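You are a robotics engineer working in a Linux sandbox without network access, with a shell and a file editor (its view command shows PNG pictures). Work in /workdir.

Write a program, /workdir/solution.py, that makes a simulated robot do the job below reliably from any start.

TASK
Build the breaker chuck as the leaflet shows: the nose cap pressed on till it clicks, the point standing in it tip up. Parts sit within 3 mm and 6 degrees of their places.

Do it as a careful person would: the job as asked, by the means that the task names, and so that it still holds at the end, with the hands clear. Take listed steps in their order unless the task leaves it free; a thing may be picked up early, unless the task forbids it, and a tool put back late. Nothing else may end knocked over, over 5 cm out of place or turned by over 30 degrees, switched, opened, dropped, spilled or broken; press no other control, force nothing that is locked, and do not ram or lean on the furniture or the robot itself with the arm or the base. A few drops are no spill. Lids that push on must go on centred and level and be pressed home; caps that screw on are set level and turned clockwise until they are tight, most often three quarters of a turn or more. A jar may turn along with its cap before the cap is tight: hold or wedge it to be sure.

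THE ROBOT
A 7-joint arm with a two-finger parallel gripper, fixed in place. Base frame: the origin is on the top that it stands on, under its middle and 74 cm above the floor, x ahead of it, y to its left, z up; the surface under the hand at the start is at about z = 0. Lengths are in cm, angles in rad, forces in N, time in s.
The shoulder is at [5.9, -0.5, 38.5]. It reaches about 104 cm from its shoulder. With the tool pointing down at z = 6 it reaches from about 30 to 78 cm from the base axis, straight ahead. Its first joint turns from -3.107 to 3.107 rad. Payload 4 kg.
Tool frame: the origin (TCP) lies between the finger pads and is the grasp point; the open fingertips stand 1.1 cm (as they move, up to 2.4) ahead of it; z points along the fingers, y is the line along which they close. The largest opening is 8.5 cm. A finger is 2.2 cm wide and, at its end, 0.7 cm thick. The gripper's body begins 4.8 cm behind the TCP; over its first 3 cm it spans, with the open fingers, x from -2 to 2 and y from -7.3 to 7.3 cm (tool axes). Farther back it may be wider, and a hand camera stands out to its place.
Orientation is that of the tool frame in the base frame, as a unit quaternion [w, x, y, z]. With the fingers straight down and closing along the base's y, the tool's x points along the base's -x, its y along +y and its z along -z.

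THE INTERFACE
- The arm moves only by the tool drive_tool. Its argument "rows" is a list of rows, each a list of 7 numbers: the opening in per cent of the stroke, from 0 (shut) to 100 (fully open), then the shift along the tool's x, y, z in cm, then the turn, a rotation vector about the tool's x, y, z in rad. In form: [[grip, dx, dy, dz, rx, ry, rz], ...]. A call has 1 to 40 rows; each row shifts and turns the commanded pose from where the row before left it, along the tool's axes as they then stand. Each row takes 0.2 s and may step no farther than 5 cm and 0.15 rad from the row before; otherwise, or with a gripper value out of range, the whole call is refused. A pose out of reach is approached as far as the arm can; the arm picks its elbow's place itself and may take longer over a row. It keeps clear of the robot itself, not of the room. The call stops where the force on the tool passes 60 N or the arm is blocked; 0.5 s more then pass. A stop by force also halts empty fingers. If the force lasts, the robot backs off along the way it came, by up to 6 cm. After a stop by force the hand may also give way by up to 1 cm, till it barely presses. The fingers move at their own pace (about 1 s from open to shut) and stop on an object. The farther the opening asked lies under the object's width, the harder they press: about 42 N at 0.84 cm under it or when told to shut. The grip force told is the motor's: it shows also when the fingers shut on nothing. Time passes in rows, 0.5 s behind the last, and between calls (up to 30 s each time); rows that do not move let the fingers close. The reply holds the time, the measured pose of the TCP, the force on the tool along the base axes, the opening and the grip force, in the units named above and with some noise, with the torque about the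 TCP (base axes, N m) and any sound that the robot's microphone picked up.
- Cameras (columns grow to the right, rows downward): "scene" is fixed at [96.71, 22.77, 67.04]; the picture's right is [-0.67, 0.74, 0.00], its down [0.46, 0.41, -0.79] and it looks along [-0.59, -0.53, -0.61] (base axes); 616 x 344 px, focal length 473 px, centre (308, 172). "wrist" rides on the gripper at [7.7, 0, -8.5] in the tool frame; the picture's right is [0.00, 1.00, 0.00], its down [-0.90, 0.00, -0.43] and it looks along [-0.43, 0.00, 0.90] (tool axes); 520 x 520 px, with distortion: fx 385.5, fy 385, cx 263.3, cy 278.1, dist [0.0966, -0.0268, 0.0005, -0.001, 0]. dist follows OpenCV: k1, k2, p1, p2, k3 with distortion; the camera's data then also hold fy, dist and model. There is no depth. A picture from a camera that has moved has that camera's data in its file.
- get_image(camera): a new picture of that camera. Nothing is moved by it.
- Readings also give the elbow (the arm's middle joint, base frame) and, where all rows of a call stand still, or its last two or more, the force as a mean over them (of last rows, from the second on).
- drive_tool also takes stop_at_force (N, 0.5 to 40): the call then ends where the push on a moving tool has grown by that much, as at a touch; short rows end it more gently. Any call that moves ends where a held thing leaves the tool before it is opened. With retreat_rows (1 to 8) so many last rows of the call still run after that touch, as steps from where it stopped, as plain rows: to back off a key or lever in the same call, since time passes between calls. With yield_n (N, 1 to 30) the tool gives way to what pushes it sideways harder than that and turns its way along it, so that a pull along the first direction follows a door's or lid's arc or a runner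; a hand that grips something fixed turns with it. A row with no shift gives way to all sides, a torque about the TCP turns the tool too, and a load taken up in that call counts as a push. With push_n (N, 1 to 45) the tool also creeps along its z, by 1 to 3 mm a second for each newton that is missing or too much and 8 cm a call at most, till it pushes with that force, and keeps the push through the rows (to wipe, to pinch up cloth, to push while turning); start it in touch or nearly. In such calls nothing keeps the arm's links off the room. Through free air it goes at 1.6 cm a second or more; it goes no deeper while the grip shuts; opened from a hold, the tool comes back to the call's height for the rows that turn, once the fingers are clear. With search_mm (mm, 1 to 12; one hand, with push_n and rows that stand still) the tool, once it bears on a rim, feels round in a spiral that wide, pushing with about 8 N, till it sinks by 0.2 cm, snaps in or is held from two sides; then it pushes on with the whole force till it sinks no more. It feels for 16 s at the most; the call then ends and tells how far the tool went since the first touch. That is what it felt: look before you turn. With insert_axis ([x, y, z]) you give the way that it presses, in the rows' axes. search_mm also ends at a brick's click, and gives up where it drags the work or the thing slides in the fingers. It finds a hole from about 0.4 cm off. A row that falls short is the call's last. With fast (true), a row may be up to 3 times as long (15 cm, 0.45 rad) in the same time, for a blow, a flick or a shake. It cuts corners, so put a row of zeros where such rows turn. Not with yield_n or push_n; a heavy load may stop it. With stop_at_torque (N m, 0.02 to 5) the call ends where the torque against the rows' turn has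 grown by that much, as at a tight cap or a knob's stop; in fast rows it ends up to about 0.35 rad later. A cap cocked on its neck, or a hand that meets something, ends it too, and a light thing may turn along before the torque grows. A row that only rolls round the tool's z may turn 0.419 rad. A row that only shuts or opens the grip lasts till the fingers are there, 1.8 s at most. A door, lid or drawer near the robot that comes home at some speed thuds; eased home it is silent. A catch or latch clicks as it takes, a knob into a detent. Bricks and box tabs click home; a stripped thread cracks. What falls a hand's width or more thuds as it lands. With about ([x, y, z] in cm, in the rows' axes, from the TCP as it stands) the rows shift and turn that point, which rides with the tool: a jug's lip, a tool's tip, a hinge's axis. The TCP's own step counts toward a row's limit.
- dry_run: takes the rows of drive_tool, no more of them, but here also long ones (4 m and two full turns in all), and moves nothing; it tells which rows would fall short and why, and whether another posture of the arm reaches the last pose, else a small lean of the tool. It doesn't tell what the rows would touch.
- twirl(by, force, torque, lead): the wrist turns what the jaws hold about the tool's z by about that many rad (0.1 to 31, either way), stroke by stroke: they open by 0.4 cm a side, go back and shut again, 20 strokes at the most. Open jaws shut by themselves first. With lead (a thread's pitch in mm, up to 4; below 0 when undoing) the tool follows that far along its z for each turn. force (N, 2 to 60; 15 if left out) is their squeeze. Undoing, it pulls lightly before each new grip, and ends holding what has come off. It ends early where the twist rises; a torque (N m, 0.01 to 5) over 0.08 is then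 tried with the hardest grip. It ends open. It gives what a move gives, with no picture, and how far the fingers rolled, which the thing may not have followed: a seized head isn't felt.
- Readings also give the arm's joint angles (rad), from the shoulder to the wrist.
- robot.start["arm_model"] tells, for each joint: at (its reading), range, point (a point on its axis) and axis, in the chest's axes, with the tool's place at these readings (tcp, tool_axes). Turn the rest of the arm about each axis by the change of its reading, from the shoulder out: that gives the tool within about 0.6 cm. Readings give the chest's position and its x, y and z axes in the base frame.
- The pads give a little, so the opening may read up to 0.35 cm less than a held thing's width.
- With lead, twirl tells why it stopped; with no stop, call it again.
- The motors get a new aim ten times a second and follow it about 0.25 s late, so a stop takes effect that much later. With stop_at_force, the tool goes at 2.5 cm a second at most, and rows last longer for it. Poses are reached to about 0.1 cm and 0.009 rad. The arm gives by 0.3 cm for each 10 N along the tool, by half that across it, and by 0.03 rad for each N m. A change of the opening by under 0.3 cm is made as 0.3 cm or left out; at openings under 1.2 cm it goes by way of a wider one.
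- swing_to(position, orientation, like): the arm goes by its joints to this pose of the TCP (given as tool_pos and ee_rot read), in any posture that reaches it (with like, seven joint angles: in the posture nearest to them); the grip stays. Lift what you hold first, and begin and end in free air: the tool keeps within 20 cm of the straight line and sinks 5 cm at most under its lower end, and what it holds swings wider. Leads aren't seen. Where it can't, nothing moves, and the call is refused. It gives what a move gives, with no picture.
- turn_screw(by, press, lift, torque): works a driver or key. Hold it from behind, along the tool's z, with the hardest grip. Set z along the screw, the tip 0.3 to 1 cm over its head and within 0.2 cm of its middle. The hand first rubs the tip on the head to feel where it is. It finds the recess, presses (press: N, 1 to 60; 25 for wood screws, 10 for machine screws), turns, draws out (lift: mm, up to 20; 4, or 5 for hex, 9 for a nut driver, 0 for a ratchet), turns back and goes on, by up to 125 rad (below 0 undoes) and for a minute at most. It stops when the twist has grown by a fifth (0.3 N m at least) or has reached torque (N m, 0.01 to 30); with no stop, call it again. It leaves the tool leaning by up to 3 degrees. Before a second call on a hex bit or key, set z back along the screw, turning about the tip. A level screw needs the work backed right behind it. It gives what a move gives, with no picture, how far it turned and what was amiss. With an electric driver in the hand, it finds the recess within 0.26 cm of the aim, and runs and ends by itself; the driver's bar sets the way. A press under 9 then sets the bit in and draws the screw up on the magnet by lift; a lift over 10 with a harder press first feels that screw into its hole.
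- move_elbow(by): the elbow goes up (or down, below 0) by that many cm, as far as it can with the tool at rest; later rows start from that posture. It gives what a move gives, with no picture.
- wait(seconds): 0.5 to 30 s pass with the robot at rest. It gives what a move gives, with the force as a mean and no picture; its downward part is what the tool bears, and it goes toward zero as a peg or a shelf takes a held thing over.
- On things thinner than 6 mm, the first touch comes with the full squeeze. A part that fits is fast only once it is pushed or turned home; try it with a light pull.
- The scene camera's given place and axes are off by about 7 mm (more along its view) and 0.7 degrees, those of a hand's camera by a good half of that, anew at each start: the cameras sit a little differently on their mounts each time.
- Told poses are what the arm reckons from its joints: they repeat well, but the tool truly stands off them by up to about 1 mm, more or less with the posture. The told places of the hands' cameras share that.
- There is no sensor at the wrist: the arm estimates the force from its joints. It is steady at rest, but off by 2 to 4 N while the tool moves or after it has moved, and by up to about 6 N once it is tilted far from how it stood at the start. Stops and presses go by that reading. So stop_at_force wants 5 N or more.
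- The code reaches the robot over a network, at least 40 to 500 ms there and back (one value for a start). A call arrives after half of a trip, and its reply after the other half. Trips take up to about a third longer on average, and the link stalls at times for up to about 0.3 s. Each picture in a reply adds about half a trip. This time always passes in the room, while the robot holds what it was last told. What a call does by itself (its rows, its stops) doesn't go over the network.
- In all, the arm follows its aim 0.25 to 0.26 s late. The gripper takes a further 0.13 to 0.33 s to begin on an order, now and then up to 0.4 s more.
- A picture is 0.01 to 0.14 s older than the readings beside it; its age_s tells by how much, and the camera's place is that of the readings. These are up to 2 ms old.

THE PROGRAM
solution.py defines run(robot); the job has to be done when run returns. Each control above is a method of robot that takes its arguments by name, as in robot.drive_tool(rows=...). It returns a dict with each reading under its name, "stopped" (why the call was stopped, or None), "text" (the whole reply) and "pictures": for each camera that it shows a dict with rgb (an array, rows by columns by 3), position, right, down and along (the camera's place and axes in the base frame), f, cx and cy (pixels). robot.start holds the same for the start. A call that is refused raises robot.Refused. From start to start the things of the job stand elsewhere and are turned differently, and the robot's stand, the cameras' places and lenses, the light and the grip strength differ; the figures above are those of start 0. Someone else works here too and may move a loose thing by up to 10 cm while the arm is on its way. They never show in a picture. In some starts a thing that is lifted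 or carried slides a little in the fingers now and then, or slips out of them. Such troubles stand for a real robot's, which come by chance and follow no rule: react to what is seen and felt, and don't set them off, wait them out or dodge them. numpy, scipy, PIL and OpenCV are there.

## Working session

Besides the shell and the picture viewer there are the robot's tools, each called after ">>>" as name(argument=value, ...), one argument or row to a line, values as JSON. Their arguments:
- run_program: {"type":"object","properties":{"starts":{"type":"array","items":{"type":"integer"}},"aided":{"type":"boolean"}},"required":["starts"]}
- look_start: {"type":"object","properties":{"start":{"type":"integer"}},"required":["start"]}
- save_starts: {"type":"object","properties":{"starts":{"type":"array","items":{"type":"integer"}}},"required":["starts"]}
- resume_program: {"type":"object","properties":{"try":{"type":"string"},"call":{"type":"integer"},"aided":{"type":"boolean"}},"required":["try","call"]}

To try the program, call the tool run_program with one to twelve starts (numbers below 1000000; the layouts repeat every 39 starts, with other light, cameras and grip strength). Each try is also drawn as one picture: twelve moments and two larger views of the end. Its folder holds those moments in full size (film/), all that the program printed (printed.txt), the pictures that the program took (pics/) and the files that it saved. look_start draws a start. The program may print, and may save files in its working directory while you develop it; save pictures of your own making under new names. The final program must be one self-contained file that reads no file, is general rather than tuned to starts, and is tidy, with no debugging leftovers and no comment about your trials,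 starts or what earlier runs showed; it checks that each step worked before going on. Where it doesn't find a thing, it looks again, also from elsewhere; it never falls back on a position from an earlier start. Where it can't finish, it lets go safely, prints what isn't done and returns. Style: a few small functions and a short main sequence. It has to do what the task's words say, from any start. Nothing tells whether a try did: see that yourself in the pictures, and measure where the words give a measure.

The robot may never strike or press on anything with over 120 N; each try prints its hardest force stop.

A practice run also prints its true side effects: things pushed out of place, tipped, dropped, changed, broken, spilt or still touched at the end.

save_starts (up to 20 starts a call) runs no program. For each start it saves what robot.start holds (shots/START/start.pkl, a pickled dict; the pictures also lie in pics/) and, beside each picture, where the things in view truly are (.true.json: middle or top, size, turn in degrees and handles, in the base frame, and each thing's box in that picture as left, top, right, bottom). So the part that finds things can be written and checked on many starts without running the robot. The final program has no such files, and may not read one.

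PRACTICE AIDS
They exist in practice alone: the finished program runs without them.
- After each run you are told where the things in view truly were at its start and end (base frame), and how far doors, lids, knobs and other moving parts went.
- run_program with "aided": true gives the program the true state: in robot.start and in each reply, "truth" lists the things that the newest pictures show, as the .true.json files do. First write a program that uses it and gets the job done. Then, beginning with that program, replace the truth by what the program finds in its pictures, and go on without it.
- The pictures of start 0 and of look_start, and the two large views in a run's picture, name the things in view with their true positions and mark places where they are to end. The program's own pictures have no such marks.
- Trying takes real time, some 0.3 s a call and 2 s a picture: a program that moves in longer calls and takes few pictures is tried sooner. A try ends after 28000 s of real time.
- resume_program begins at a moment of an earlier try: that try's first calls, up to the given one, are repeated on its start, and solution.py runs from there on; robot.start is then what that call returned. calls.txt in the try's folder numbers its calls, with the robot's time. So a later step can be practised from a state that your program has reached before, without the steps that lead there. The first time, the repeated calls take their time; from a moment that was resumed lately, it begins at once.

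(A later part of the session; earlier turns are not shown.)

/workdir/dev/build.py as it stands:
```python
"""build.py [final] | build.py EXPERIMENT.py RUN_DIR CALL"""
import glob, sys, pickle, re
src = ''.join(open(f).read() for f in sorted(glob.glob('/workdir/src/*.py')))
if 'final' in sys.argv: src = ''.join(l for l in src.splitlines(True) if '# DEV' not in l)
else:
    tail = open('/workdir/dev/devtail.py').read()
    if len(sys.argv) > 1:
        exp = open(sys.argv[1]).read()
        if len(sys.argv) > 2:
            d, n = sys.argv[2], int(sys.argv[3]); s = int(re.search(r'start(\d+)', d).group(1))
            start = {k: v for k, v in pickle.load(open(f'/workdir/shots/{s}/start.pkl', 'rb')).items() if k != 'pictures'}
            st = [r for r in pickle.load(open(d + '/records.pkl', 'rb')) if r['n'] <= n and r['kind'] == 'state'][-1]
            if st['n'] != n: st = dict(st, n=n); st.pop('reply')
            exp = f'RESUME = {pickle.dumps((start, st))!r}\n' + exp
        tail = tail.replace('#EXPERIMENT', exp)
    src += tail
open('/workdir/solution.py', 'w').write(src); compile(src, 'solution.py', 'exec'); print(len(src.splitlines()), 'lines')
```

View /workdir/view/a.png

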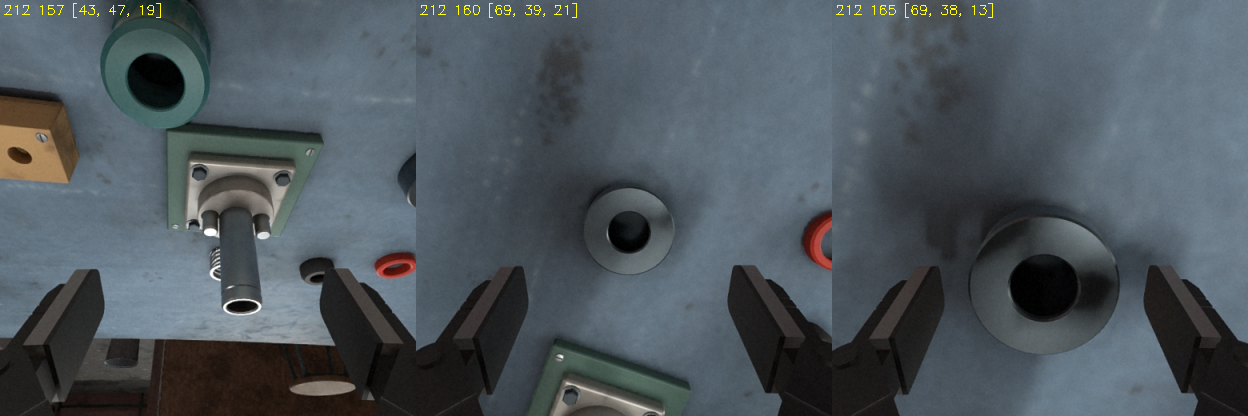

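```bash
cd /workdir; cp -r src src_v9; python dev/build.py final; cp solution.py final_v7.py; awk 'length>120' solution.py; grep -n "note(\|record(\|truth\|DEV\|state(\|open(\|pickle" solution.py; python -m pyflakes solution.py 2>&1 | head; sed -n 1,260p solution.py
```

```text
1495 lines
python3.13: No module named pyflakes
"""Builds the breaker chuck: rollers, locking ring, spring, buffer ring, sleeve, nose cap, point.

Things are found by fitting models of their edges and colours to the pictures. `where` maps each thing that
has been found to its pose. A step that fails its check raises Setback and is done anew from a fresh look.
Lengths are in cm. A pose is a 4x4 matrix; a part's origin is the middle of its foot, z up its axis.
"""
from collections import namedtuple
from contextlib import suppress
from copy import copy
from dataclasses import dataclass, field, replace
from functools import cached_property
from itertools import product

import cv2
import numpy as np
from scipy.optimize import least_squares
from scipy.spatial import ConvexHull
from scipy.spatial.transform import Rotation


# ---------------------------------------------------------------- geometry

X, Y, Z = np.eye(3)
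DEG = np.pi / 180
UPRIGHT = np.eye(4)


def unit(v):
    return v / (np.linalg.norm(v, axis=-1, keepdims=True) + 1e-12)


def pose(place=(0, 0, 0), turn=(0, 0, 0)):
    """The pose with this origin and this rotation vector or matrix."""
    T = np.eye(4)
    turn = np.array(turn, float)
    T[:3, :3], T[:3, 3] = turn if turn.ndim == 2 else cv2.Rodrigues(turn)[0], place
    return T


def inv(T):
    return pose(-T[:3, 3] @ T[:3, :3], T[:3, :3].T)


def apply(T, points):
    return np.asarray(points, float) @ T[:3, :3].T + T[:3, 3]


def shifted(T, by):
    return pose(T[:3, 3] + by, T[:3, :3])


def turn_between(A, B):
    """The rotation vector from A to B, in A's axes."""
    return Rotation.from_matrix(A[:3, :3].T @ B[:3, :3]).as_rotvec()


def heading(v):
    return np.arctan2(v[1], v[0])


def level(angle):
    return np.array([np.cos(angle), np.sin(angle), 0])


def apart(A, B):
    return np.linalg.norm(A[:3, 3] - B[:3, 3])


# ---------------------------------------------------------------- shapes

def circle(r, z, x=0.0, y=0.0):
    """Edge samples (place, direction) of a level circle."""
    a = np.linspace(0, 2 * np.pi, int(12 + 12 * r), endpoint=False)
    return np.c_[x + r * np.cos(a), y + r * np.sin(a), z + 0 * a, -np.sin(a), np.cos(a), 0 * a]


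def segment(a, b):
    a, b = np.array(a, float), np.array(b, float)
    n = int(3 + 1.6 * np.linalg.norm(b - a))
    return np.c_[np.linspace(a, b, n + 2)[1:-1], np.tile(unit(b - a), (n, 1))]


def polygon(*corners):
    return np.vstack([segment(corners[i - 1], c) for i, c in enumerate(corners)])


def rectangle(x, y, z):
    return polygon((x, y, z), (-x, y, z), (-x, -y, z), (x, -y, z))


def painted(colour, samples, count=12):
    """Swatches (place, colour) along these edge samples."""
    picks = np.linspace(0, len(samples), count, endpoint=False).astype(int)
    return np.c_[samples[picks, :3], np.tile(colour, (count, 1))]


def outside(*gaps):
    """Signed distance from a solid, given the gaps to its sides."""
    gaps = np.array(gaps)
    return np.linalg.norm(np.maximum(gaps, 0), axis=0) + np.minimum(gaps.max(0), 0)


@dataclass
class Drum:
    """An upright cylinder or cone, maybe with a bore."""
    r: float
    z0: float
    z1: float
    bore: float = -9.0
    x: float = 0.0
    y: float = 0.0
    taper: float = 0.0      # loss of radius for each cm of height

    def radius(self, z):
        return self.r - self.taper * (z - self.z0)

    def distance(self, P):
        r, z = np.hypot(P[..., 0] - self.x, P[..., 1] - self.y), P[..., 2]
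        return outside(np.maximum(r - self.radius(z), self.bore - r), self.z0 - z, z - self.z1)

    def corners(self):
        return np.vstack([circle(self.radius(z), z, self.x, self.y)[:, :3] for z in (self.z0, self.z1)])

    def flanks(self, eye):
        """The lines that bound it as seen from the eye: two, or none from nearly end on."""
        foot = np.array([self.x, self.y, 0])
        cosine = self.radius(eye[2]) / (np.hypot(*(eye - foot)[:2]) + 1e-9)
        if abs(cosine) > 0.85:
            return []
        sides = [level(heading(eye - foot) + s * np.arccos(cosine)) for s in (1, -1)]
        return [segment(*(foot + z * Z + self.radius(z) * side for z in (self.z0, self.z1))) for side in sides]


class Coil(Drum):
    """A wall of wire, whose turns show from the side."""

    def flanks(self, eye):
        if abs(unit(eye - self.z1 / 2 * Z)[2]) > 0.6:
            return super().flanks(eye)
        turns = np.vstack([circle(self.r, z) for z in np.linspace(self.z0, self.z1, 10)])
        return [turns[turns[:, :2] @ unit(eye[:2]) > 0.45 * self.r]]


class Hull:
    """The convex solid with these corners."""

    def __init__(self, points):
        self.points = np.array(list(points), float)
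        self.sides = np.unique(ConvexHull(self.points).equations.round(6), axis=0)

    def distance(self, P):
        return outside(*np.moveaxis(P @ self.sides[:, :3].T + self.sides[:, 3], -1, 0))

    def corners(self):
        return self.points


def block(x, y, z):
    return Hull(product((-x, x), (-y, y), (0, z)))


@dataclass(eq=False)
class Shape:
    """Solids, their sharp edges, round walls whose outline shows, and swatches of colour."""
    name: str
    solids: list
    edges: list = field(default_factory=list)
    walls: list = field(default_factory=list)
    swatches: list = field(default_factory=list)
    yaw_span: float = 0.0       # half the turn about the vertical after which it looks the same

    @cached_property
    def size(self):
        return np.linalg.norm(np.ptp(np.vstack([s.corners() for s in self.solids]), axis=0)) / 2

    def distance(self, P):
        return np.min([s.distance(P) for s in self.solids], axis=0)

    def hides(self, eye, P):
        steps = np.r_[0.12:4:0.12, 4:14:0.3][:, None, None]
        return (self.distance(P + steps * unit(eye - P)) < -0.03).any(0)

    def outline(self, eye):
        """The edge samples that show from the eye."""
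        samples = np.vstack(self.edges + [line for wall in self.walls for line in wall.flanks(eye)])
        return samples[~self.hides(eye, samples[:, :3])]


# ---------------------------------------------------------------- the things

# Colours are log(red/green), log(blue/green) and log(brightness), all relative to the bench.
BENCH, PAPER, STEEL = (0.01, -0.01, -0.07), (0.16, -0.16, 0.65), (0.16, -0.13, 0.25)
GREEN, TEAL, RED = (-0.05, -0.19, -0.18), (-0.28, -0.12, -0.2), (1.05, -0.23, -0.22)
ORANGE, GREY, BLACK = (0.38, -0.46, 0.12), (0.08, -0.07, -0.3), (0.14, -0.11, -0.57)

TUBE_TOP, POCKET_X, RACK_TOP = 11.0, 2.0, 3.02

SPINDLE = Shape(
    "spindle", [block(5.44, 5.44, 1.05), block(3.8, 3.8, 2.2), Drum(2.9, 0, 3.6), Drum(1.3, 0, TUBE_TOP)],
    [rectangle(5.44, 5.44, 1.05), rectangle(3.8, 3.8, 2.2), circle(2.9, 3.6), circle(0.96, TUBE_TOP)]
    + [circle(0.655, 3.6, s * POCKET_X) for s in (1, -1)]
    + [circle(0.51, 2.48, x, y) for x, y in product((3.05, -3.05), repeat=2)]
    + [circle(0.33, 1.1, c, c) for c in (4.75, -4.75)],
    [Drum(1.29, 4.6, 9.6)],
    [painted(GREEN, rectangle(4.8, 4.8, 1.05), 16), painted(STEEL, circle(2.9, 3), 8)], np.pi / 2)

RACK = Shape("rack", [block(6.72, 2.18, RACK_TOP)], [rectangle(6.72, 2.18, z) for z in (RACK_TOP, 0)], [],
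             [painted(ORANGE, rectangle(5.8, 1.4, RACK_TOP), 16)], np.pi / 2)


def leaflet_frame(inset):
    corners = [(s * (21.1 - inset), 15.2 + t * (15.2 - inset)) for s, t in ((1, 1), (-1, 1), (-1, -1), (1, -1))]
    return polygon(*((x, -9.6 + 0.49 * up, 0.2 + 0.872 * up) for x, up in corners))


LEAFLET = Shape(
    "leaflet", [Hull((x, y, z) for x in (-21.1, 21.1) for y, z in ((-9.7, 0), (5.3, 26.7), (9.7, 0)))],
    [leaflet_frame(0)], [],
    [painted(PAPER, leaflet_frame(2), 24), painted(BENCH, segment((-21, -13, 0), (21, -13, 0)), 8)], np.pi)

STAND = Shape("robot's stand", [Hull(product((-10, 12), (-13.5, 21.5), (0, 10))), Drum(9, 0, 10),
                                Drum(5.5, 0, 42, x=6), Drum(3.5, 0, 120, x=-5.5, y=17.5)])
WALL = Shape("wall along the rack, and the next workplace", [
    Hull(product((-60, 120), (40, 70), (0, 150))), Hull(product((-100, -45), (0, 40), (0, 28)))])
UNSEEN = Shape("room not yet seen", [block(200, 200, 27)])


@dataclass
class Grip:
    """A way to hold a part, told as if it stood upright."""
    width: float                # between the finger pads
    low: float                  # how far over its foot the fingertips end
    tilts: tuple = (12, 0, 24, 36, 44, 52, 60, -12, -24, -36)      # of the tool in degrees, the best first
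    squeeze: float = 1.0        # how far under the width the fingers are told to shut
    spare: float = 2.0          # how far over the width they open
    offset: float = 0.0         # of the TCP from the part's axis, along the line of closing
    bite: float = 2.0           # how far past the axis the pads may reach
    drop: float | None = 0.0    # how far over its seat it is let go; None if the grip only serves to carry
    endwise: bool = False       # the pads are on its ends; `low` is then told as if it lay on its side

    @property
    def release(self):
        """The opening that lets go."""
        return self.width + min(self.spare, 1.5)


@dataclass(eq=False, kw_only=True)
class Part(Shape):
    width: float
    height: float
    grips: list                 # for when it stands, the best first
    side_grips: list            # for when it lies
    seat: float                 # height of its foot when it is in place
    entry: float = TUBE_TOP     # height of the rim that its foot has to pass
    two_way: bool = False       # both ends are alike
    in_rack: tuple = ()         # the place of its foot in the rack

    def __post_init__(self):
        self.flip = pose(self.height * Z, np.pi * X)
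        # how it may rest on the bench, and how else it may come to rest: on or in the rack, or leaning
```

```bash
cd /workdir; cat src/40_hand.py; sed -n 70,200p src/30_view.py
```

```text
# ---------------------------------------------------------------- the hand and the arm's geometry

STROKE = 8.5
CAMERA = pose([7.68, 0, -8.48], -0.4443 * Y) @ pose(turn=np.pi / 2 * Z)     # in the tool's frame


def fingertip(opening):
    """How far the fingertips stand ahead of the TCP."""
    return np.sqrt(5.75 ** 2 - (opening / 2 - 0.55) ** 2) - 3.3


def tool_turn(yaw, tilt):
    """Fingers down with the camera towards `yaw`; a positive tilt leans the fingers that way."""
    return pose(turn=yaw * Z) @ pose(turn=np.pi * X) @ pose(turn=tilt * Y)


def finger_shape(opening):
    """The fingers as the wrist camera sees them."""
    y, z = opening / 2, fingertip(opening)
    pad = [(1.15, y, z), (1.15, y + 0.8, z), (1.15, y, z - 3.8), (1.15, y + 2.2, z - 3.8)]
    link = [(1.5, y, z - 3.8), (1.5, y + 3, z - 3.8), (2, y + 5, -6), (2, min(y, 1), -7)]
    return Shape("fingers", [Hull(np.array(p) * [sx, sy, 1] for p in piece for sx in (1, -1))
                             for piece in (pad, link) for sy in (1, -1)])


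def hand_balls(opening):
    """Balls that fill the hand: centre, radius and the room wanted round each."""
    y, z = opening / 2, fingertip(opening)
    half = [(x, y + 0.35, z - back, 0.35, 1) for x in (-0.75, 0, 0.75) for back in (0.35, 1.1, 2)]
    half += [(x, y + 0.8, z - 3, 0.8, 1) for x in (-0.35, 0.35)]
    half += [(0, y + 1.5, z - 4.6, 1.5, 2), (0, 5.3, -6.8, 2, 3), (0, 2.6, -6.8, 2, 1), (6.5, 3, -16, 3, 3)]
    middle = [(0, 0, -6.8, 2, 0.5), (0, 0, -10, 4, 3), (8.3, 0, -9.8, 2.4, 3), (5, 0, -12.5, 2.8, 3),
              (-3.4, 0, -11, 2.8, 3)] + [(0, 0, back, 4.8, 3) for back in (-15, -20, -25, -31)]
    return np.vstack([half, np.array(half) * [1, -1, 1, 1, 1], middle])


class Kinematics:
    """The arm's joints; all methods take stacks of postures or poses."""

    def __init__(self, start):
        model, chest = start["arm_model"], pose(start["chest position"], np.array(start["chest axes"]).T)
        self.at, self.limits = np.array(model["at"]), np.array(model["range"])
        self.points, self.axes = apply(chest, model["point"]), unit(np.array(model["axis"]) @ chest[:3, :3].T)
        turn = Rotation.from_matrix(np.array(model["tool_axes"]).T).as_matrix()
        self.tool = chest @ pose(model["tcp"], turn)
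        self.foot = self.points[0] * [1, 1, 0]
        self.upper, self.fore, self.hand = (np.linalg.norm(b - a) for a, b in (
            self.points[[1, 3]], self.points[[3, 5]], (self.points[5], self.tool[:3, 3])))

    def forward(self, q):
        """The tool poses, and a point on and the axis of each joint."""
        T, points, axes = np.tile(np.eye(4), (len(q), 1, 1)), [], []
        for point, axis, angles in zip(self.points, self.axes, (q - self.at).T):
            points.append(T[:, :3, :3] @ point + T[:, :3, 3])
            axes.append(T[:, :3, :3] @ axis)
            T = T @ pose(point) @ poses(np.outer(angles, np.r_[0, 0, 0, axis])) @ pose(-point)
        return T @ self.tool, np.stack(points, 1), np.stack(axes, 1)

    def solve(self, T):
        """Elbow-up postures for these tool poses; NaN where one is out of reach."""
        wrist = T[:, :3, 3] - self.hand * T[:, :3, 2]
        way = wrist - self.foot - self.points[1, 2] * Z
        q, free = np.zeros((len(T), 7)), [0, 1, 3]
        bend = ((way ** 2).sum(1) - self.upper ** 2 - self.fore ** 2) / (2 * self.upper * self.fore)
        q[:, 0], q[:, 3] = heading(way.T), np.arccos(np.clip(bend, -0.9, 0.99))
        q[:, 1] = np.arccos(unit(way)[:, 2]) - q[:, 3] * self.fore / (self.upper + self.fore)
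        for _ in range(4):
            _, points, axes = self.forward(q)
            J = np.cross(axes[:, free], points[:, 5:6] - points[:, free])
            miss = (wrist - points[:, 5])[..., None]
            q[:, free] += np.linalg.solve(J @ J.swapaxes(1, 2) + np.eye(3), J @ miss)[..., 0].clip(-0.3, 0.3)
        straight, points, _ = self.forward(q)
        M = T[:, :3, :3].swapaxes(1, 2) @ straight[:, :3, :3]
        side = np.where(M[:, 2, 0] > 0.25 * np.abs(M[:, 2, 1]), -1, 1)
        q[:, 4] = np.arctan2(side * M[:, 2, 1], -side * M[:, 2, 0])
        q[:, 5] = side * np.arccos(M[:, 2, 2].clip(-1, 1))
        q[:, 6] = np.arctan2(side * M[:, 1, 2], side * M[:, 0, 2])
        q[np.linalg.norm(wrist - points[:, 5], axis=1) > 0.2] = np.nan
        return q

    def strain(self, q):
        """A cost for postures near a joint's limit, a stretched elbow or a straight wrist."""
        room = np.minimum(q - self.limits[:, 0], self.limits[:, 1] - q)
        room[:, 3] = np.minimum(room[:, 3], q[:, 3] - 0.12)
        cost = 3 * (np.maximum(1 - room / 0.45, 0) ** 2).sum(1) + np.maximum(1 - np.abs(q[:, 5]) / 0.3, 0)
        return np.where((room > 0.07).all(1), cost + 0.1 * np.abs(q[:, 4]) + 0.1 * np.abs(q[:, 6]), np.inf)

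    def crowding(self, q, balls, obstacles):
        """A cost for how near the hand's balls and the forearm come to the (shape, pose) obstacles."""
        T, points, _ = self.forward(np.nan_to_num(q))
        forearm = np.linspace(points[:, 3], points[:, 5], 5, endpoint=False).swapaxes(0, 1)
        centres = np.concatenate([placed(balls[:, [0, 1, 2] * 2], T)[..., :3], forearm], axis=1)
        radius, wanted = np.vstack([balls[:, 3:], [(5, 4)] * 5]).T
        gaps = [np.where(wanted > 1, centres[..., 2] - 1, 10 * centres[..., 2] - 3) - radius]
        gaps += [shape.distance(apply(inv(P), centres)) - radius for shape, P in obstacles]
        least = (np.array(gaps) / wanted).min(-1)
        return np.where(least.min(0) > 0, 4 * (np.maximum(1 - least, 0) ** 2).sum(0), np.inf)

    def cost(self, T, rises, balls, obstacles, posture=None):
        """The cost of each tool pose with those at these heights above it, and of getting there from the posture."""
        costs = []
        for rise in rises:
            q = self.solve(pose(rise * Z) @ T)
            cost = self.strain(q)
            able = np.isfinite(cost)
            if able.any():
                cost[able] += self.crowding(q[able], balls, obstacles)
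                cost[able] += 0 if posture is None else 0.15 * np.abs(q[able] - posture).sum(1)
            costs.append(cost)
        return np.max(costs, axis=0)
        """Corners of that part of a convex solid which lies in front of the camera."""
        depth = (corners - self.eye) @ self.camera[:3, 2] - 2
        front, back = corners[depth > 0], corners[depth <= 0, None]
        share = depth[depth > 0] / (depth[depth > 0] - depth[depth <= 0, None])
        return np.vstack([front, *(front + share[..., None] * (back - front))])

    def without(self, things, rim=1):
        """A copy that is blind where these (shape, pose) things are."""
        view = copy(self)
        view.blind = np.zeros_like(self.blind)
        for shape, T in things:
            for solid in shape.solids:
                P = self.in_front(apply(T, solid.corners()))
                if len(P):
                    uv = self.project(P)
                    uv /= np.maximum(np.abs(uv).max(1, keepdims=True) / 9000, 1)
                    cv2.fillConvexPoly(view.blind, cv2.convexHull(uv.round().astype(np.int32)), 1)
        view.blind = cv2.dilate(view.blind, np.ones((2 * rim + 1,) * 2)) | self.blind
        return view

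    def trace(self, samples):
        """Pixels and picture normals of edge samples."""
        uv = self.project(samples[..., :3])
        along = unit(self.project(samples[..., :3] + 0.01 * samples[..., 3:]) - uv)
        return uv, along[..., ::-1] * [1, -1]

    def mean_shown(self, values, uv, filler=0.0):
        """The mean of the values whose pixels show; if under half do, the filler makes up that half."""
        shown = self.shows(uv)
        lack = np.maximum(0.5 * shown.shape[-1] - shown.sum(-1), 1e-9)
        return ((values * shown).sum(-1) + filler * lack) / (shown.sum(-1) + lack)

    def support(self, samples, blur=0.0):
        """How well picture edges follow the samples (last axis but one): 1 at best, 0 by chance."""
        uv, n = self.trace(samples)
        grain = sample(cv2.GaussianBlur(self.grain, (0, 0), blur) if blur else self.grain, uv)
        nx, ny = n[..., 0], n[..., 1]
        return self.mean_shown(grain[..., 0] * (nx * nx - ny * ny) + grain[..., 1] * 2 * nx * ny, uv)

    def likeness(self, places, colours):
        """How well the picture has these colours at these places (last axis but one), from 0 to 1."""
        uv = self.project(places)
        leeway = np.c_[0.07 + 0.25 * np.abs(colours[:, :2]), np.maximum(2.5 * np.abs(colours[:, 0]), 0.4)]
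        misfit = (((sample(self.colour, uv) - colours) / leeway) ** 2).sum(-1)
        return self.mean_shown(np.exp(-0.5 * misfit), uv, 0.3)

    def nearest_edges(self, samples, reach):
        """For each sample: the edge pixel found within reach, the normal, and a weight."""
        uv, n = self.trace(samples)
        steps = np.arange(-reach - 1.5, reach + 1.6, 0.5)
        across, along = uv[:, None] + steps[:, None] * n[:, None], n[:, None, ::-1] * [1, -1]
        profile = np.mean([sample(self.tone, across + k * along) for k in (-1.5, 0, 1.5)], axis=0)
        slope = np.linalg.norm(profile[:, 2:] - profile[:, :-2], axis=2)
        before, here, after, steps = slope[:, :-2], slope[:, 1:-1], slope[:, 2:], steps[2:-2]
        peaks = here * (here >= before) * (here >= after) * np.exp(-0.5 * (steps / reach) ** 2)
        best = np.arange(len(uv)), peaks.argmax(1)
        bend = np.minimum(before[best] - 2 * here[best] + after[best], -1e-6)
        found = uv + (steps[best[1]] + 0.25 * (before[best] - after[best]) / bend)[:, None] * n
        weight = np.clip((peaks[best] - 0.012) / 0.04, 0, 1) * self.shows(uv + 3 * n) * self.shows(uv - 3 * n)
        return found, n, weight
```

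>>> run_program(
  starts=[216,217,218,219,220,221,222,223,224,225,226,227],
)

```text
start 216: the program ran to its end; ended at 459 s after 226 calls; force stops 0; side effects: none; picture: runs/047_start216/film.png
truly, at the start (base frame, cm): locking roller middle [35.3, 30.6, 3.4], turned 9.0 degrees; locking roller middle [39.5, 31.3, 3.4], turned 9.0 degrees; locking ring middle [35.0, 39.6, 1.1], turned 33.0 degrees; coil spring middle [74.8, 22.3, 1.2], turned 86.0 degrees; buffer ring middle [45.6, 33.7, 0.6], turned -49.0 degrees; grip sleeve middle [88.0, 34.4, 2.0], turned 139.0 degrees; short breaker point middle [30.8, 29.9, 8.4], turned 9.0 degrees; rubber nose cap middle [56.5, 16.7, 0.9], turned -127.0 degrees
truly, at the end (base frame, cm): locking ring middle [54.4, 29.6, 4.7], turned -3.0 degrees; grip sleeve middle [54.6, 29.6, 7.7], turned -108.0 degrees; short breaker point middle [54.5, 29.6, 14.0], turned 54.0 degrees; rubber nose cap middle [54.5, 29.6, 10.7], turned -118.0 degrees
The chuck is built.

start 217: the program ran to its end; ended at 472 s after 224 calls; force stops 0; side effects: none; picture: runs/047_start217/film.png
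truly, at the start (base frame, cm): locking roller middle [25.3, 30.6, 3.4], turned 9.0 degrees; locking roller middle [29.5, 31.3, 3.4], turned 9.0 degrees; locking ring middle [37.8, 38.9, 1.1], turned -121.0 degrees; coil spring middle [67.1, 49.4, 1.2], turned -131.0 degrees; buffer ring middle [60.1, 34.2, 0.6], turned 144.0 degrees; grip sleeve middle [72.0, 37.0, 2.0], turned 91.0 degrees; short breaker point middle [20.8, 29.9, 8.4], turned 9.0 degrees; rubber nose cap middle [48.2, 17.6, 0.9], turned -57.0 degrees
truly, at the end (base frame, cm): locking ring middle [44.5, 29.6, 4.7], turned -97.0 degrees; grip sleeve middle [44.5, 29.7, 7.7], turned 135.0 degrees; short breaker point middle [44.5, 29.6, 14.0], turned -66.0 degrees; rubber nose cap middle [44.5, 29.6, 10.7], turned -48.0 degrees
The chuck is built.

start 218: the program ran to its end; ended at 492 s after 251 calls; force stops 0; side effects: none; picture: runs/047_start218/film.png
truly, at the start (base frame, cm): locking roller middle [25.3, 20.6, 3.4], turned 9.0 degrees; locking roller middle [29.5, 21.3, 3.4], turned 9.0 degrees; locking ring middle [55.2, 9.7, 1.1], turned -57.0 degrees; coil spring middle [46.2, 28.4, 1.2], turned 122.0 degrees; buffer ring middle [72.0, 16.5, 0.6], turned -1.0 degrees; grip sleeve middle [58.3, 21.3, 2.0], turned 88.0 degrees; short breaker point middle [20.8, 19.9, 8.4], turned 9.0 degrees; rubber nose cap middle [21.9, 28.4, 0.9], turned -11.0 degrees
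truly, at the end (base frame, cm): locking ring middle [44.5, 19.7, 4.7], turned 12.0 degrees; grip sleeve middle [44.6, 19.6, 7.7], turned 34.0 degrees; short breaker point middle [44.5, 19.6, 14.0], turned -67.0 degrees; rubber nose cap middle [44.5, 19.6, 10.7], turned -18.0 degrees; chuck leaflet middle [39.5, 51.1, 13.3], turned 9.0 degrees
Trying again: the grip sleeve isn't between the fingers.
The chuck is built.

start 219: the program ran to its end; ended at 462 s after 239 calls; force stops 0; side effects: none; picture: runs/047_start219/film.png
truly, at the start (base frame, cm): locking roller middle [35.3, 35.6, 3.4], turned 9.0 degrees; locking roller middle [39.5, 36.3, 3.4], turned 9.0 degrees; locking ring middle [47.7, 17.9, 1.1], turned 7.0 degrees; coil spring middle [42.6, 46.9, 1.2], turned -12.0 degrees; buffer ring middle [77.3, 34.1, 0.6], turned -73.0 degrees; grip sleeve middle [67.5, 42.0, 2.0], turned -15.0 degrees; short breaker point middle [30.8, 34.9, 8.4], turned 9.0 degrees; rubber nose cap middle [25.2, 28.9, 0.9], turned -56.0 degrees
truly, at the end (base frame, cm): locking ring middle [54.5, 34.7, 4.7], turned -14.0 degrees; grip sleeve middle [54.6, 34.7, 7.7], turned -7.0 degrees; short breaker point middle [54.5, 34.6, 14.0], turned 39.0 degrees; rubber nose cap middle [54.5, 34.6, 10.7], turned -63.0 degrees
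The chuck is built.

start 220: the program ran to its end; ended at 448 s after 230 calls; force stops 0; side effects: none; picture: runs/047_start220/film.png
truly, at the start (base frame, cm): locking roller middle [63.8, 34.7, 3.4], turned -126.0 degrees; locking roller middle [61.4, 31.3, 3.4], turned -126.0 degrees; locking ring middle [51.7, -18.5, 1.1], turned 120.0 degrees; coil spring middle [39.4, 3.8, 1.2], turned -20.0 degrees; buffer ring middle [39.6, 28.2, 0.6], turned -40.0 degrees; grip sleeve middle [42.2, -10.7, 2.0], turned -30.0 degrees; short breaker point middle [66.5, 38.4, 8.4], turned -126.0 degrees; rubber nose cap middle [52.8, 32.7, 0.9], turned -67.0 degrees
truly, at the end (base frame, cm): locking ring middle [49.6, 21.8, 4.7], turned 174.0 degrees; grip sleeve middle [49.7, 21.8, 7.7], turned 39.0 degrees; short breaker point middle [49.5, 21.9, 14.0], turned -126.0 degrees; rubber nose cap middle [49.6, 21.8, 10.7], turned -74.0 degrees
The chuck is built.

start 221: the program ran to its end; ended at 425 s after 231 calls; force stops 0; side effects: none; picture: runs/047_start221/film.png
truly, at the start (base frame, cm): locking roller middle [25.3, 20.6, 3.4], turned 9.0 degrees; locking roller middle [29.5, 21.3, 3.4], turned 9.0 degrees; locking ring middle [56.4, 11.2, 1.1], turned -153.0 degrees; coil spring middle [30.1, 28.6, 1.2], turned 111.0 degrees; buffer ring middle [38.1, 32.8, 0.6], turned 113.0 degrees; grip sleeve middle [60.7, 31.6, 2.0], turned -60.0 degrees; short breaker point middle [20.8, 19.9, 8.4], turned 9.0 degrees; rubber nose cap middle [22.2, 25.6, 0.9], turned 66.0 degrees
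truly, at the end (base frame, cm): locking ring middle [44.5, 19.7, 4.7], turned -84.0 degrees; grip sleeve middle [44.5, 19.6, 7.7], turned -156.0 degrees; short breaker point middle [44.5, 19.6, 14.0], turned -66.0 degrees; rubber nose cap middle [44.5, 19.6, 10.7], turned 12.0 degrees; chuck leaflet middle [40.1, 50.8, 13.3], turned 8.0 degrees
The chuck is built.

start 222: the program ran to its end; ended at 527 s after 272 calls; force stops 0; side effects: none; picture: runs/047_start222/film.png
truly, at the start (base frame, cm): locking roller middle [29.5, 21.3, 3.4], turned 9.0 degrees; locking ring middle [39.6, 30.1, 1.1], turned -88.0 degrees; coil spring middle [58.5, 10.1, 1.2], turned 57.0 degrees; buffer ring middle [29.3, 27.8, 0.6], turned 89.0 degrees; grip sleeve middle [69.1, 34.9, 2.0], turned 98.0 degrees; short breaker point middle [20.8, 19.9, 8.4], turned 9.0 degrees; rubber nose cap middle [41.7, 1.7, 0.9], turned -50.0 degrees
truly, at the end (base frame, cm): locking ring middle [44.5, 19.7, 4.7], turned -109.0 degrees; grip sleeve middle [44.5, 19.7, 7.7], turned -148.0 degrees; short breaker point middle [44.5, 19.6, 14.0], turned -66.0 degrees; rubber nose cap middle [44.5, 19.6, 10.7], turned -57.0 degrees; chuck leaflet middle [35.3, 44.9, 13.3], turned -1.0 degrees
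Trying again: the locking ring isn't between the fingers.
Trying again: the nose cap isn't where it should be in the hand.
The chuck is built.

start 223: the program ran to its end; ended at 569 s after 292 calls; force stops 0; side effects: none; picture: runs/047_start223/film.png
truly, at the start (base frame, cm): locking roller middle [40.3, 25.6, 3.4], turned 9.0 degrees; locking roller middle [44.5, 26.3, 3.4], turned 9.0 degrees; locking ring middle [75.1, 20.3, 1.1], turned 33.0 degrees; coil spring middle [82.1, 28.6, 1.2], turned -71.0 degrees; buffer ring middle [50.4, 31.0, 0.6], turned -108.0 degrees; grip sleeve middle [77.2, 38.5, 2.0], turned -139.0 degrees; short breaker point middle [35.8, 24.9, 8.4], turned 9.0 degrees; rubber nose cap middle [33.1, 33.2, 0.9], turned 130.0 degrees; chuck leaflet middle [49.3, 54.5, 13.3], turned 12.0 degrees
truly, at the end (base frame, cm): locking ring middle [59.6, 24.7, 4.7], turned 44.0 degrees; grip sleeve middle [59.6, 24.5, 7.7], turned 139.0 degrees; short breaker point middle [59.5, 24.6, 14.0], turned 69.0 degrees; rubber nose cap middle [59.5, 24.6, 10.7], turned 134.0 degrees
Trying again: the buffer ring slipped in the fingers.
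The chuck is built.

start 224: the program ran to its end; ended at 523 s after 238 calls; force stops 0; side effects: none; picture: runs/047_start224/film.png
truly, at the start (base frame, cm): locking roller middle [35.3, 30.6, 3.4], turned 9.0 degrees; locking roller middle [39.5, 31.3, 3.4], turned 9.0 degrees; locking ring middle [73.3, 23.2, 1.1], turned -99.0 degrees; coil spring middle [84.4, 46.0, 1.2], turned 87.0 degrees; buffer ring middle [72.2, 33.4, 0.6], turned 169.0 degrees; grip sleeve middle [43.2, 40.3, 2.0], turned 42.0 degrees; short breaker point middle [30.8, 29.9, 8.4], turned 9.0 degrees; rubber nose cap middle [25.5, 21.6, 0.9], turned -108.0 degrees
truly, at the end (base frame, cm): locking ring middle [54.6, 29.6, 4.7], turned -90.0 degrees; grip sleeve middle [54.6, 29.7, 7.7], turned 21.0 degrees; short breaker point middle [54.5, 29.6, 14.0], turned 54.0 degrees; rubber nose cap middle [54.5, 29.6, 10.7], turned -172.0 degrees
The chuck is built.

start 225: the program ran to its end; ended at 497 s after 243 calls; force stops 0; side effects: none; picture: runs/047_start225/film.png
truly, at the start (base frame, cm): locking roller middle [35.3, 35.6, 3.4], turned 9.0 degrees; locking roller middle [39.5, 36.3, 3.4], turned 9.0 degrees; locking ring middle [70.1, 41.6, 1.1], turned -43.0 degrees; coil spring middle [45.5, 43.2, 1.2], turned -45.0 degrees; buffer ring middle [61.4, 44.6, 0.6], turned 26.0 degrees; grip sleeve middle [62.2, 22.8, 2.0], turned -170.0 degrees; short breaker point middle [30.8, 34.9, 8.4], turned 9.0 degrees; rubber nose cap middle [53.0, 22.6, 0.9], turned 42.0 degrees; circuit board middle [-10.4, 38.5, 0.7], turned 12.0 degrees; battery cover middle [-10.7, 27.3, 2.1], turned 9.0 degrees
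truly, at the end (base frame, cm): locking ring middle [54.5, 34.6, 4.7], turned -13.0 degrees; grip sleeve middle [54.6, 34.6, 7.7], turned -147.0 degrees; short breaker point middle [54.5, 34.6, 14.0], turned 39.0 degrees; rubber nose cap middle [54.5, 34.6, 10.7], turned 81.0 degrees
Trying again: the locking ring isn't between the fingers.
The chuck is built.

start 226: the program ran to its end; ended at 444 s after 230 calls; force stops 0; side effects: none; picture: runs/047_start226/film.png
truly, at the start (base frame, cm): locking roller middle [63.8, 34.7, 3.4], turned -126.0 degrees; locking roller middle [61.4, 31.3, 3.4], turned -126.0 degrees; locking ring middle [39.6, -0.4, 1.1], turned -12.0 degrees; coil spring middle [53.0, 4.4, 1.2], turned 76.0 degrees; buffer ring middle [40.3, 15.0, 0.6], turned 162.0 degrees; grip sleeve middle [63.8, 24.1, 2.0], turned 125.0 degrees; short breaker point middle [66.5, 38.4, 8.4], turned -126.0 degrees; rubber nose cap middle [75.6, 37.6, 0.9], turned 116.0 degrees; chuck leaflet middle [75.1, 4.3, 13.3], turned -129.0 degrees
truly, at the end (base frame, cm): locking ring middle [49.5, 21.9, 4.7], turned 28.0 degrees; grip sleeve middle [49.6, 21.8, 7.7], turned 135.0 degrees; short breaker point middle [49.6, 21.8, 14.0], turned -126.0 degrees; rubber nose cap middle [49.6, 21.9, 10.7], turned 110.0 degrees
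The chuck is built.

start 227: the program ran to its end; ended at 524 s after 243 calls; force stops 0; side effects: none; picture: runs/047_start227/film.png
truly, at the start (base frame, cm): locking roller middle [35.3, 35.6, 3.4], turned 9.0 degrees; locking roller middle [39.5, 36.3, 3.4], turned 9.0 degrees; locking ring middle [64.2, 32.6, 1.1], turned 159.0 degrees; coil spring middle [43.7, 24.6, 1.2], turned -6.0 degrees; buffer ring middle [72.0, 46.1, 0.6], turned 4.0 degrees; grip sleeve middle [89.3, 38.5, 2.0], turned -159.0 degrees; short breaker point middle [30.8, 34.9, 8.4], turned 9.0 degrees; rubber nose cap middle [51.6, 44.5, 0.9], turned 53.0 degrees; circuit board middle [-10.4, 38.5, 0.7], turned 12.0 degrees; battery cover middle [-10.7, 27.3, 2.1], turned 9.0 degrees
truly, at the end (base frame, cm): locking ring middle [54.6, 34.6, 4.7], turned 167.0 degrees; grip sleeve middle [54.5, 34.6, 7.7], turned -151.0 degrees; short breaker point middle [54.5, 34.6, 14.0], turned 39.0 degrees; rubber nose cap middle [54.5, 34.6, 10.7], turned 46.0 degrees
The chuck is built.
```

```bash
cd /workdir; python dev/sheet.py 047; for s in 218 222 223 225; do echo $s; grep -i -c "thud" runs/047_start$s/calls.txt; done; head -5 runs/047_start223/calls.txt
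```

```text
218
0
222
0
223
0
225
0
1 5.3 s drive_tool
2 9.5 s swing_to
3 13.5 s swing_to
4 13.6 s get_image
5 17.8 s swing_to
```

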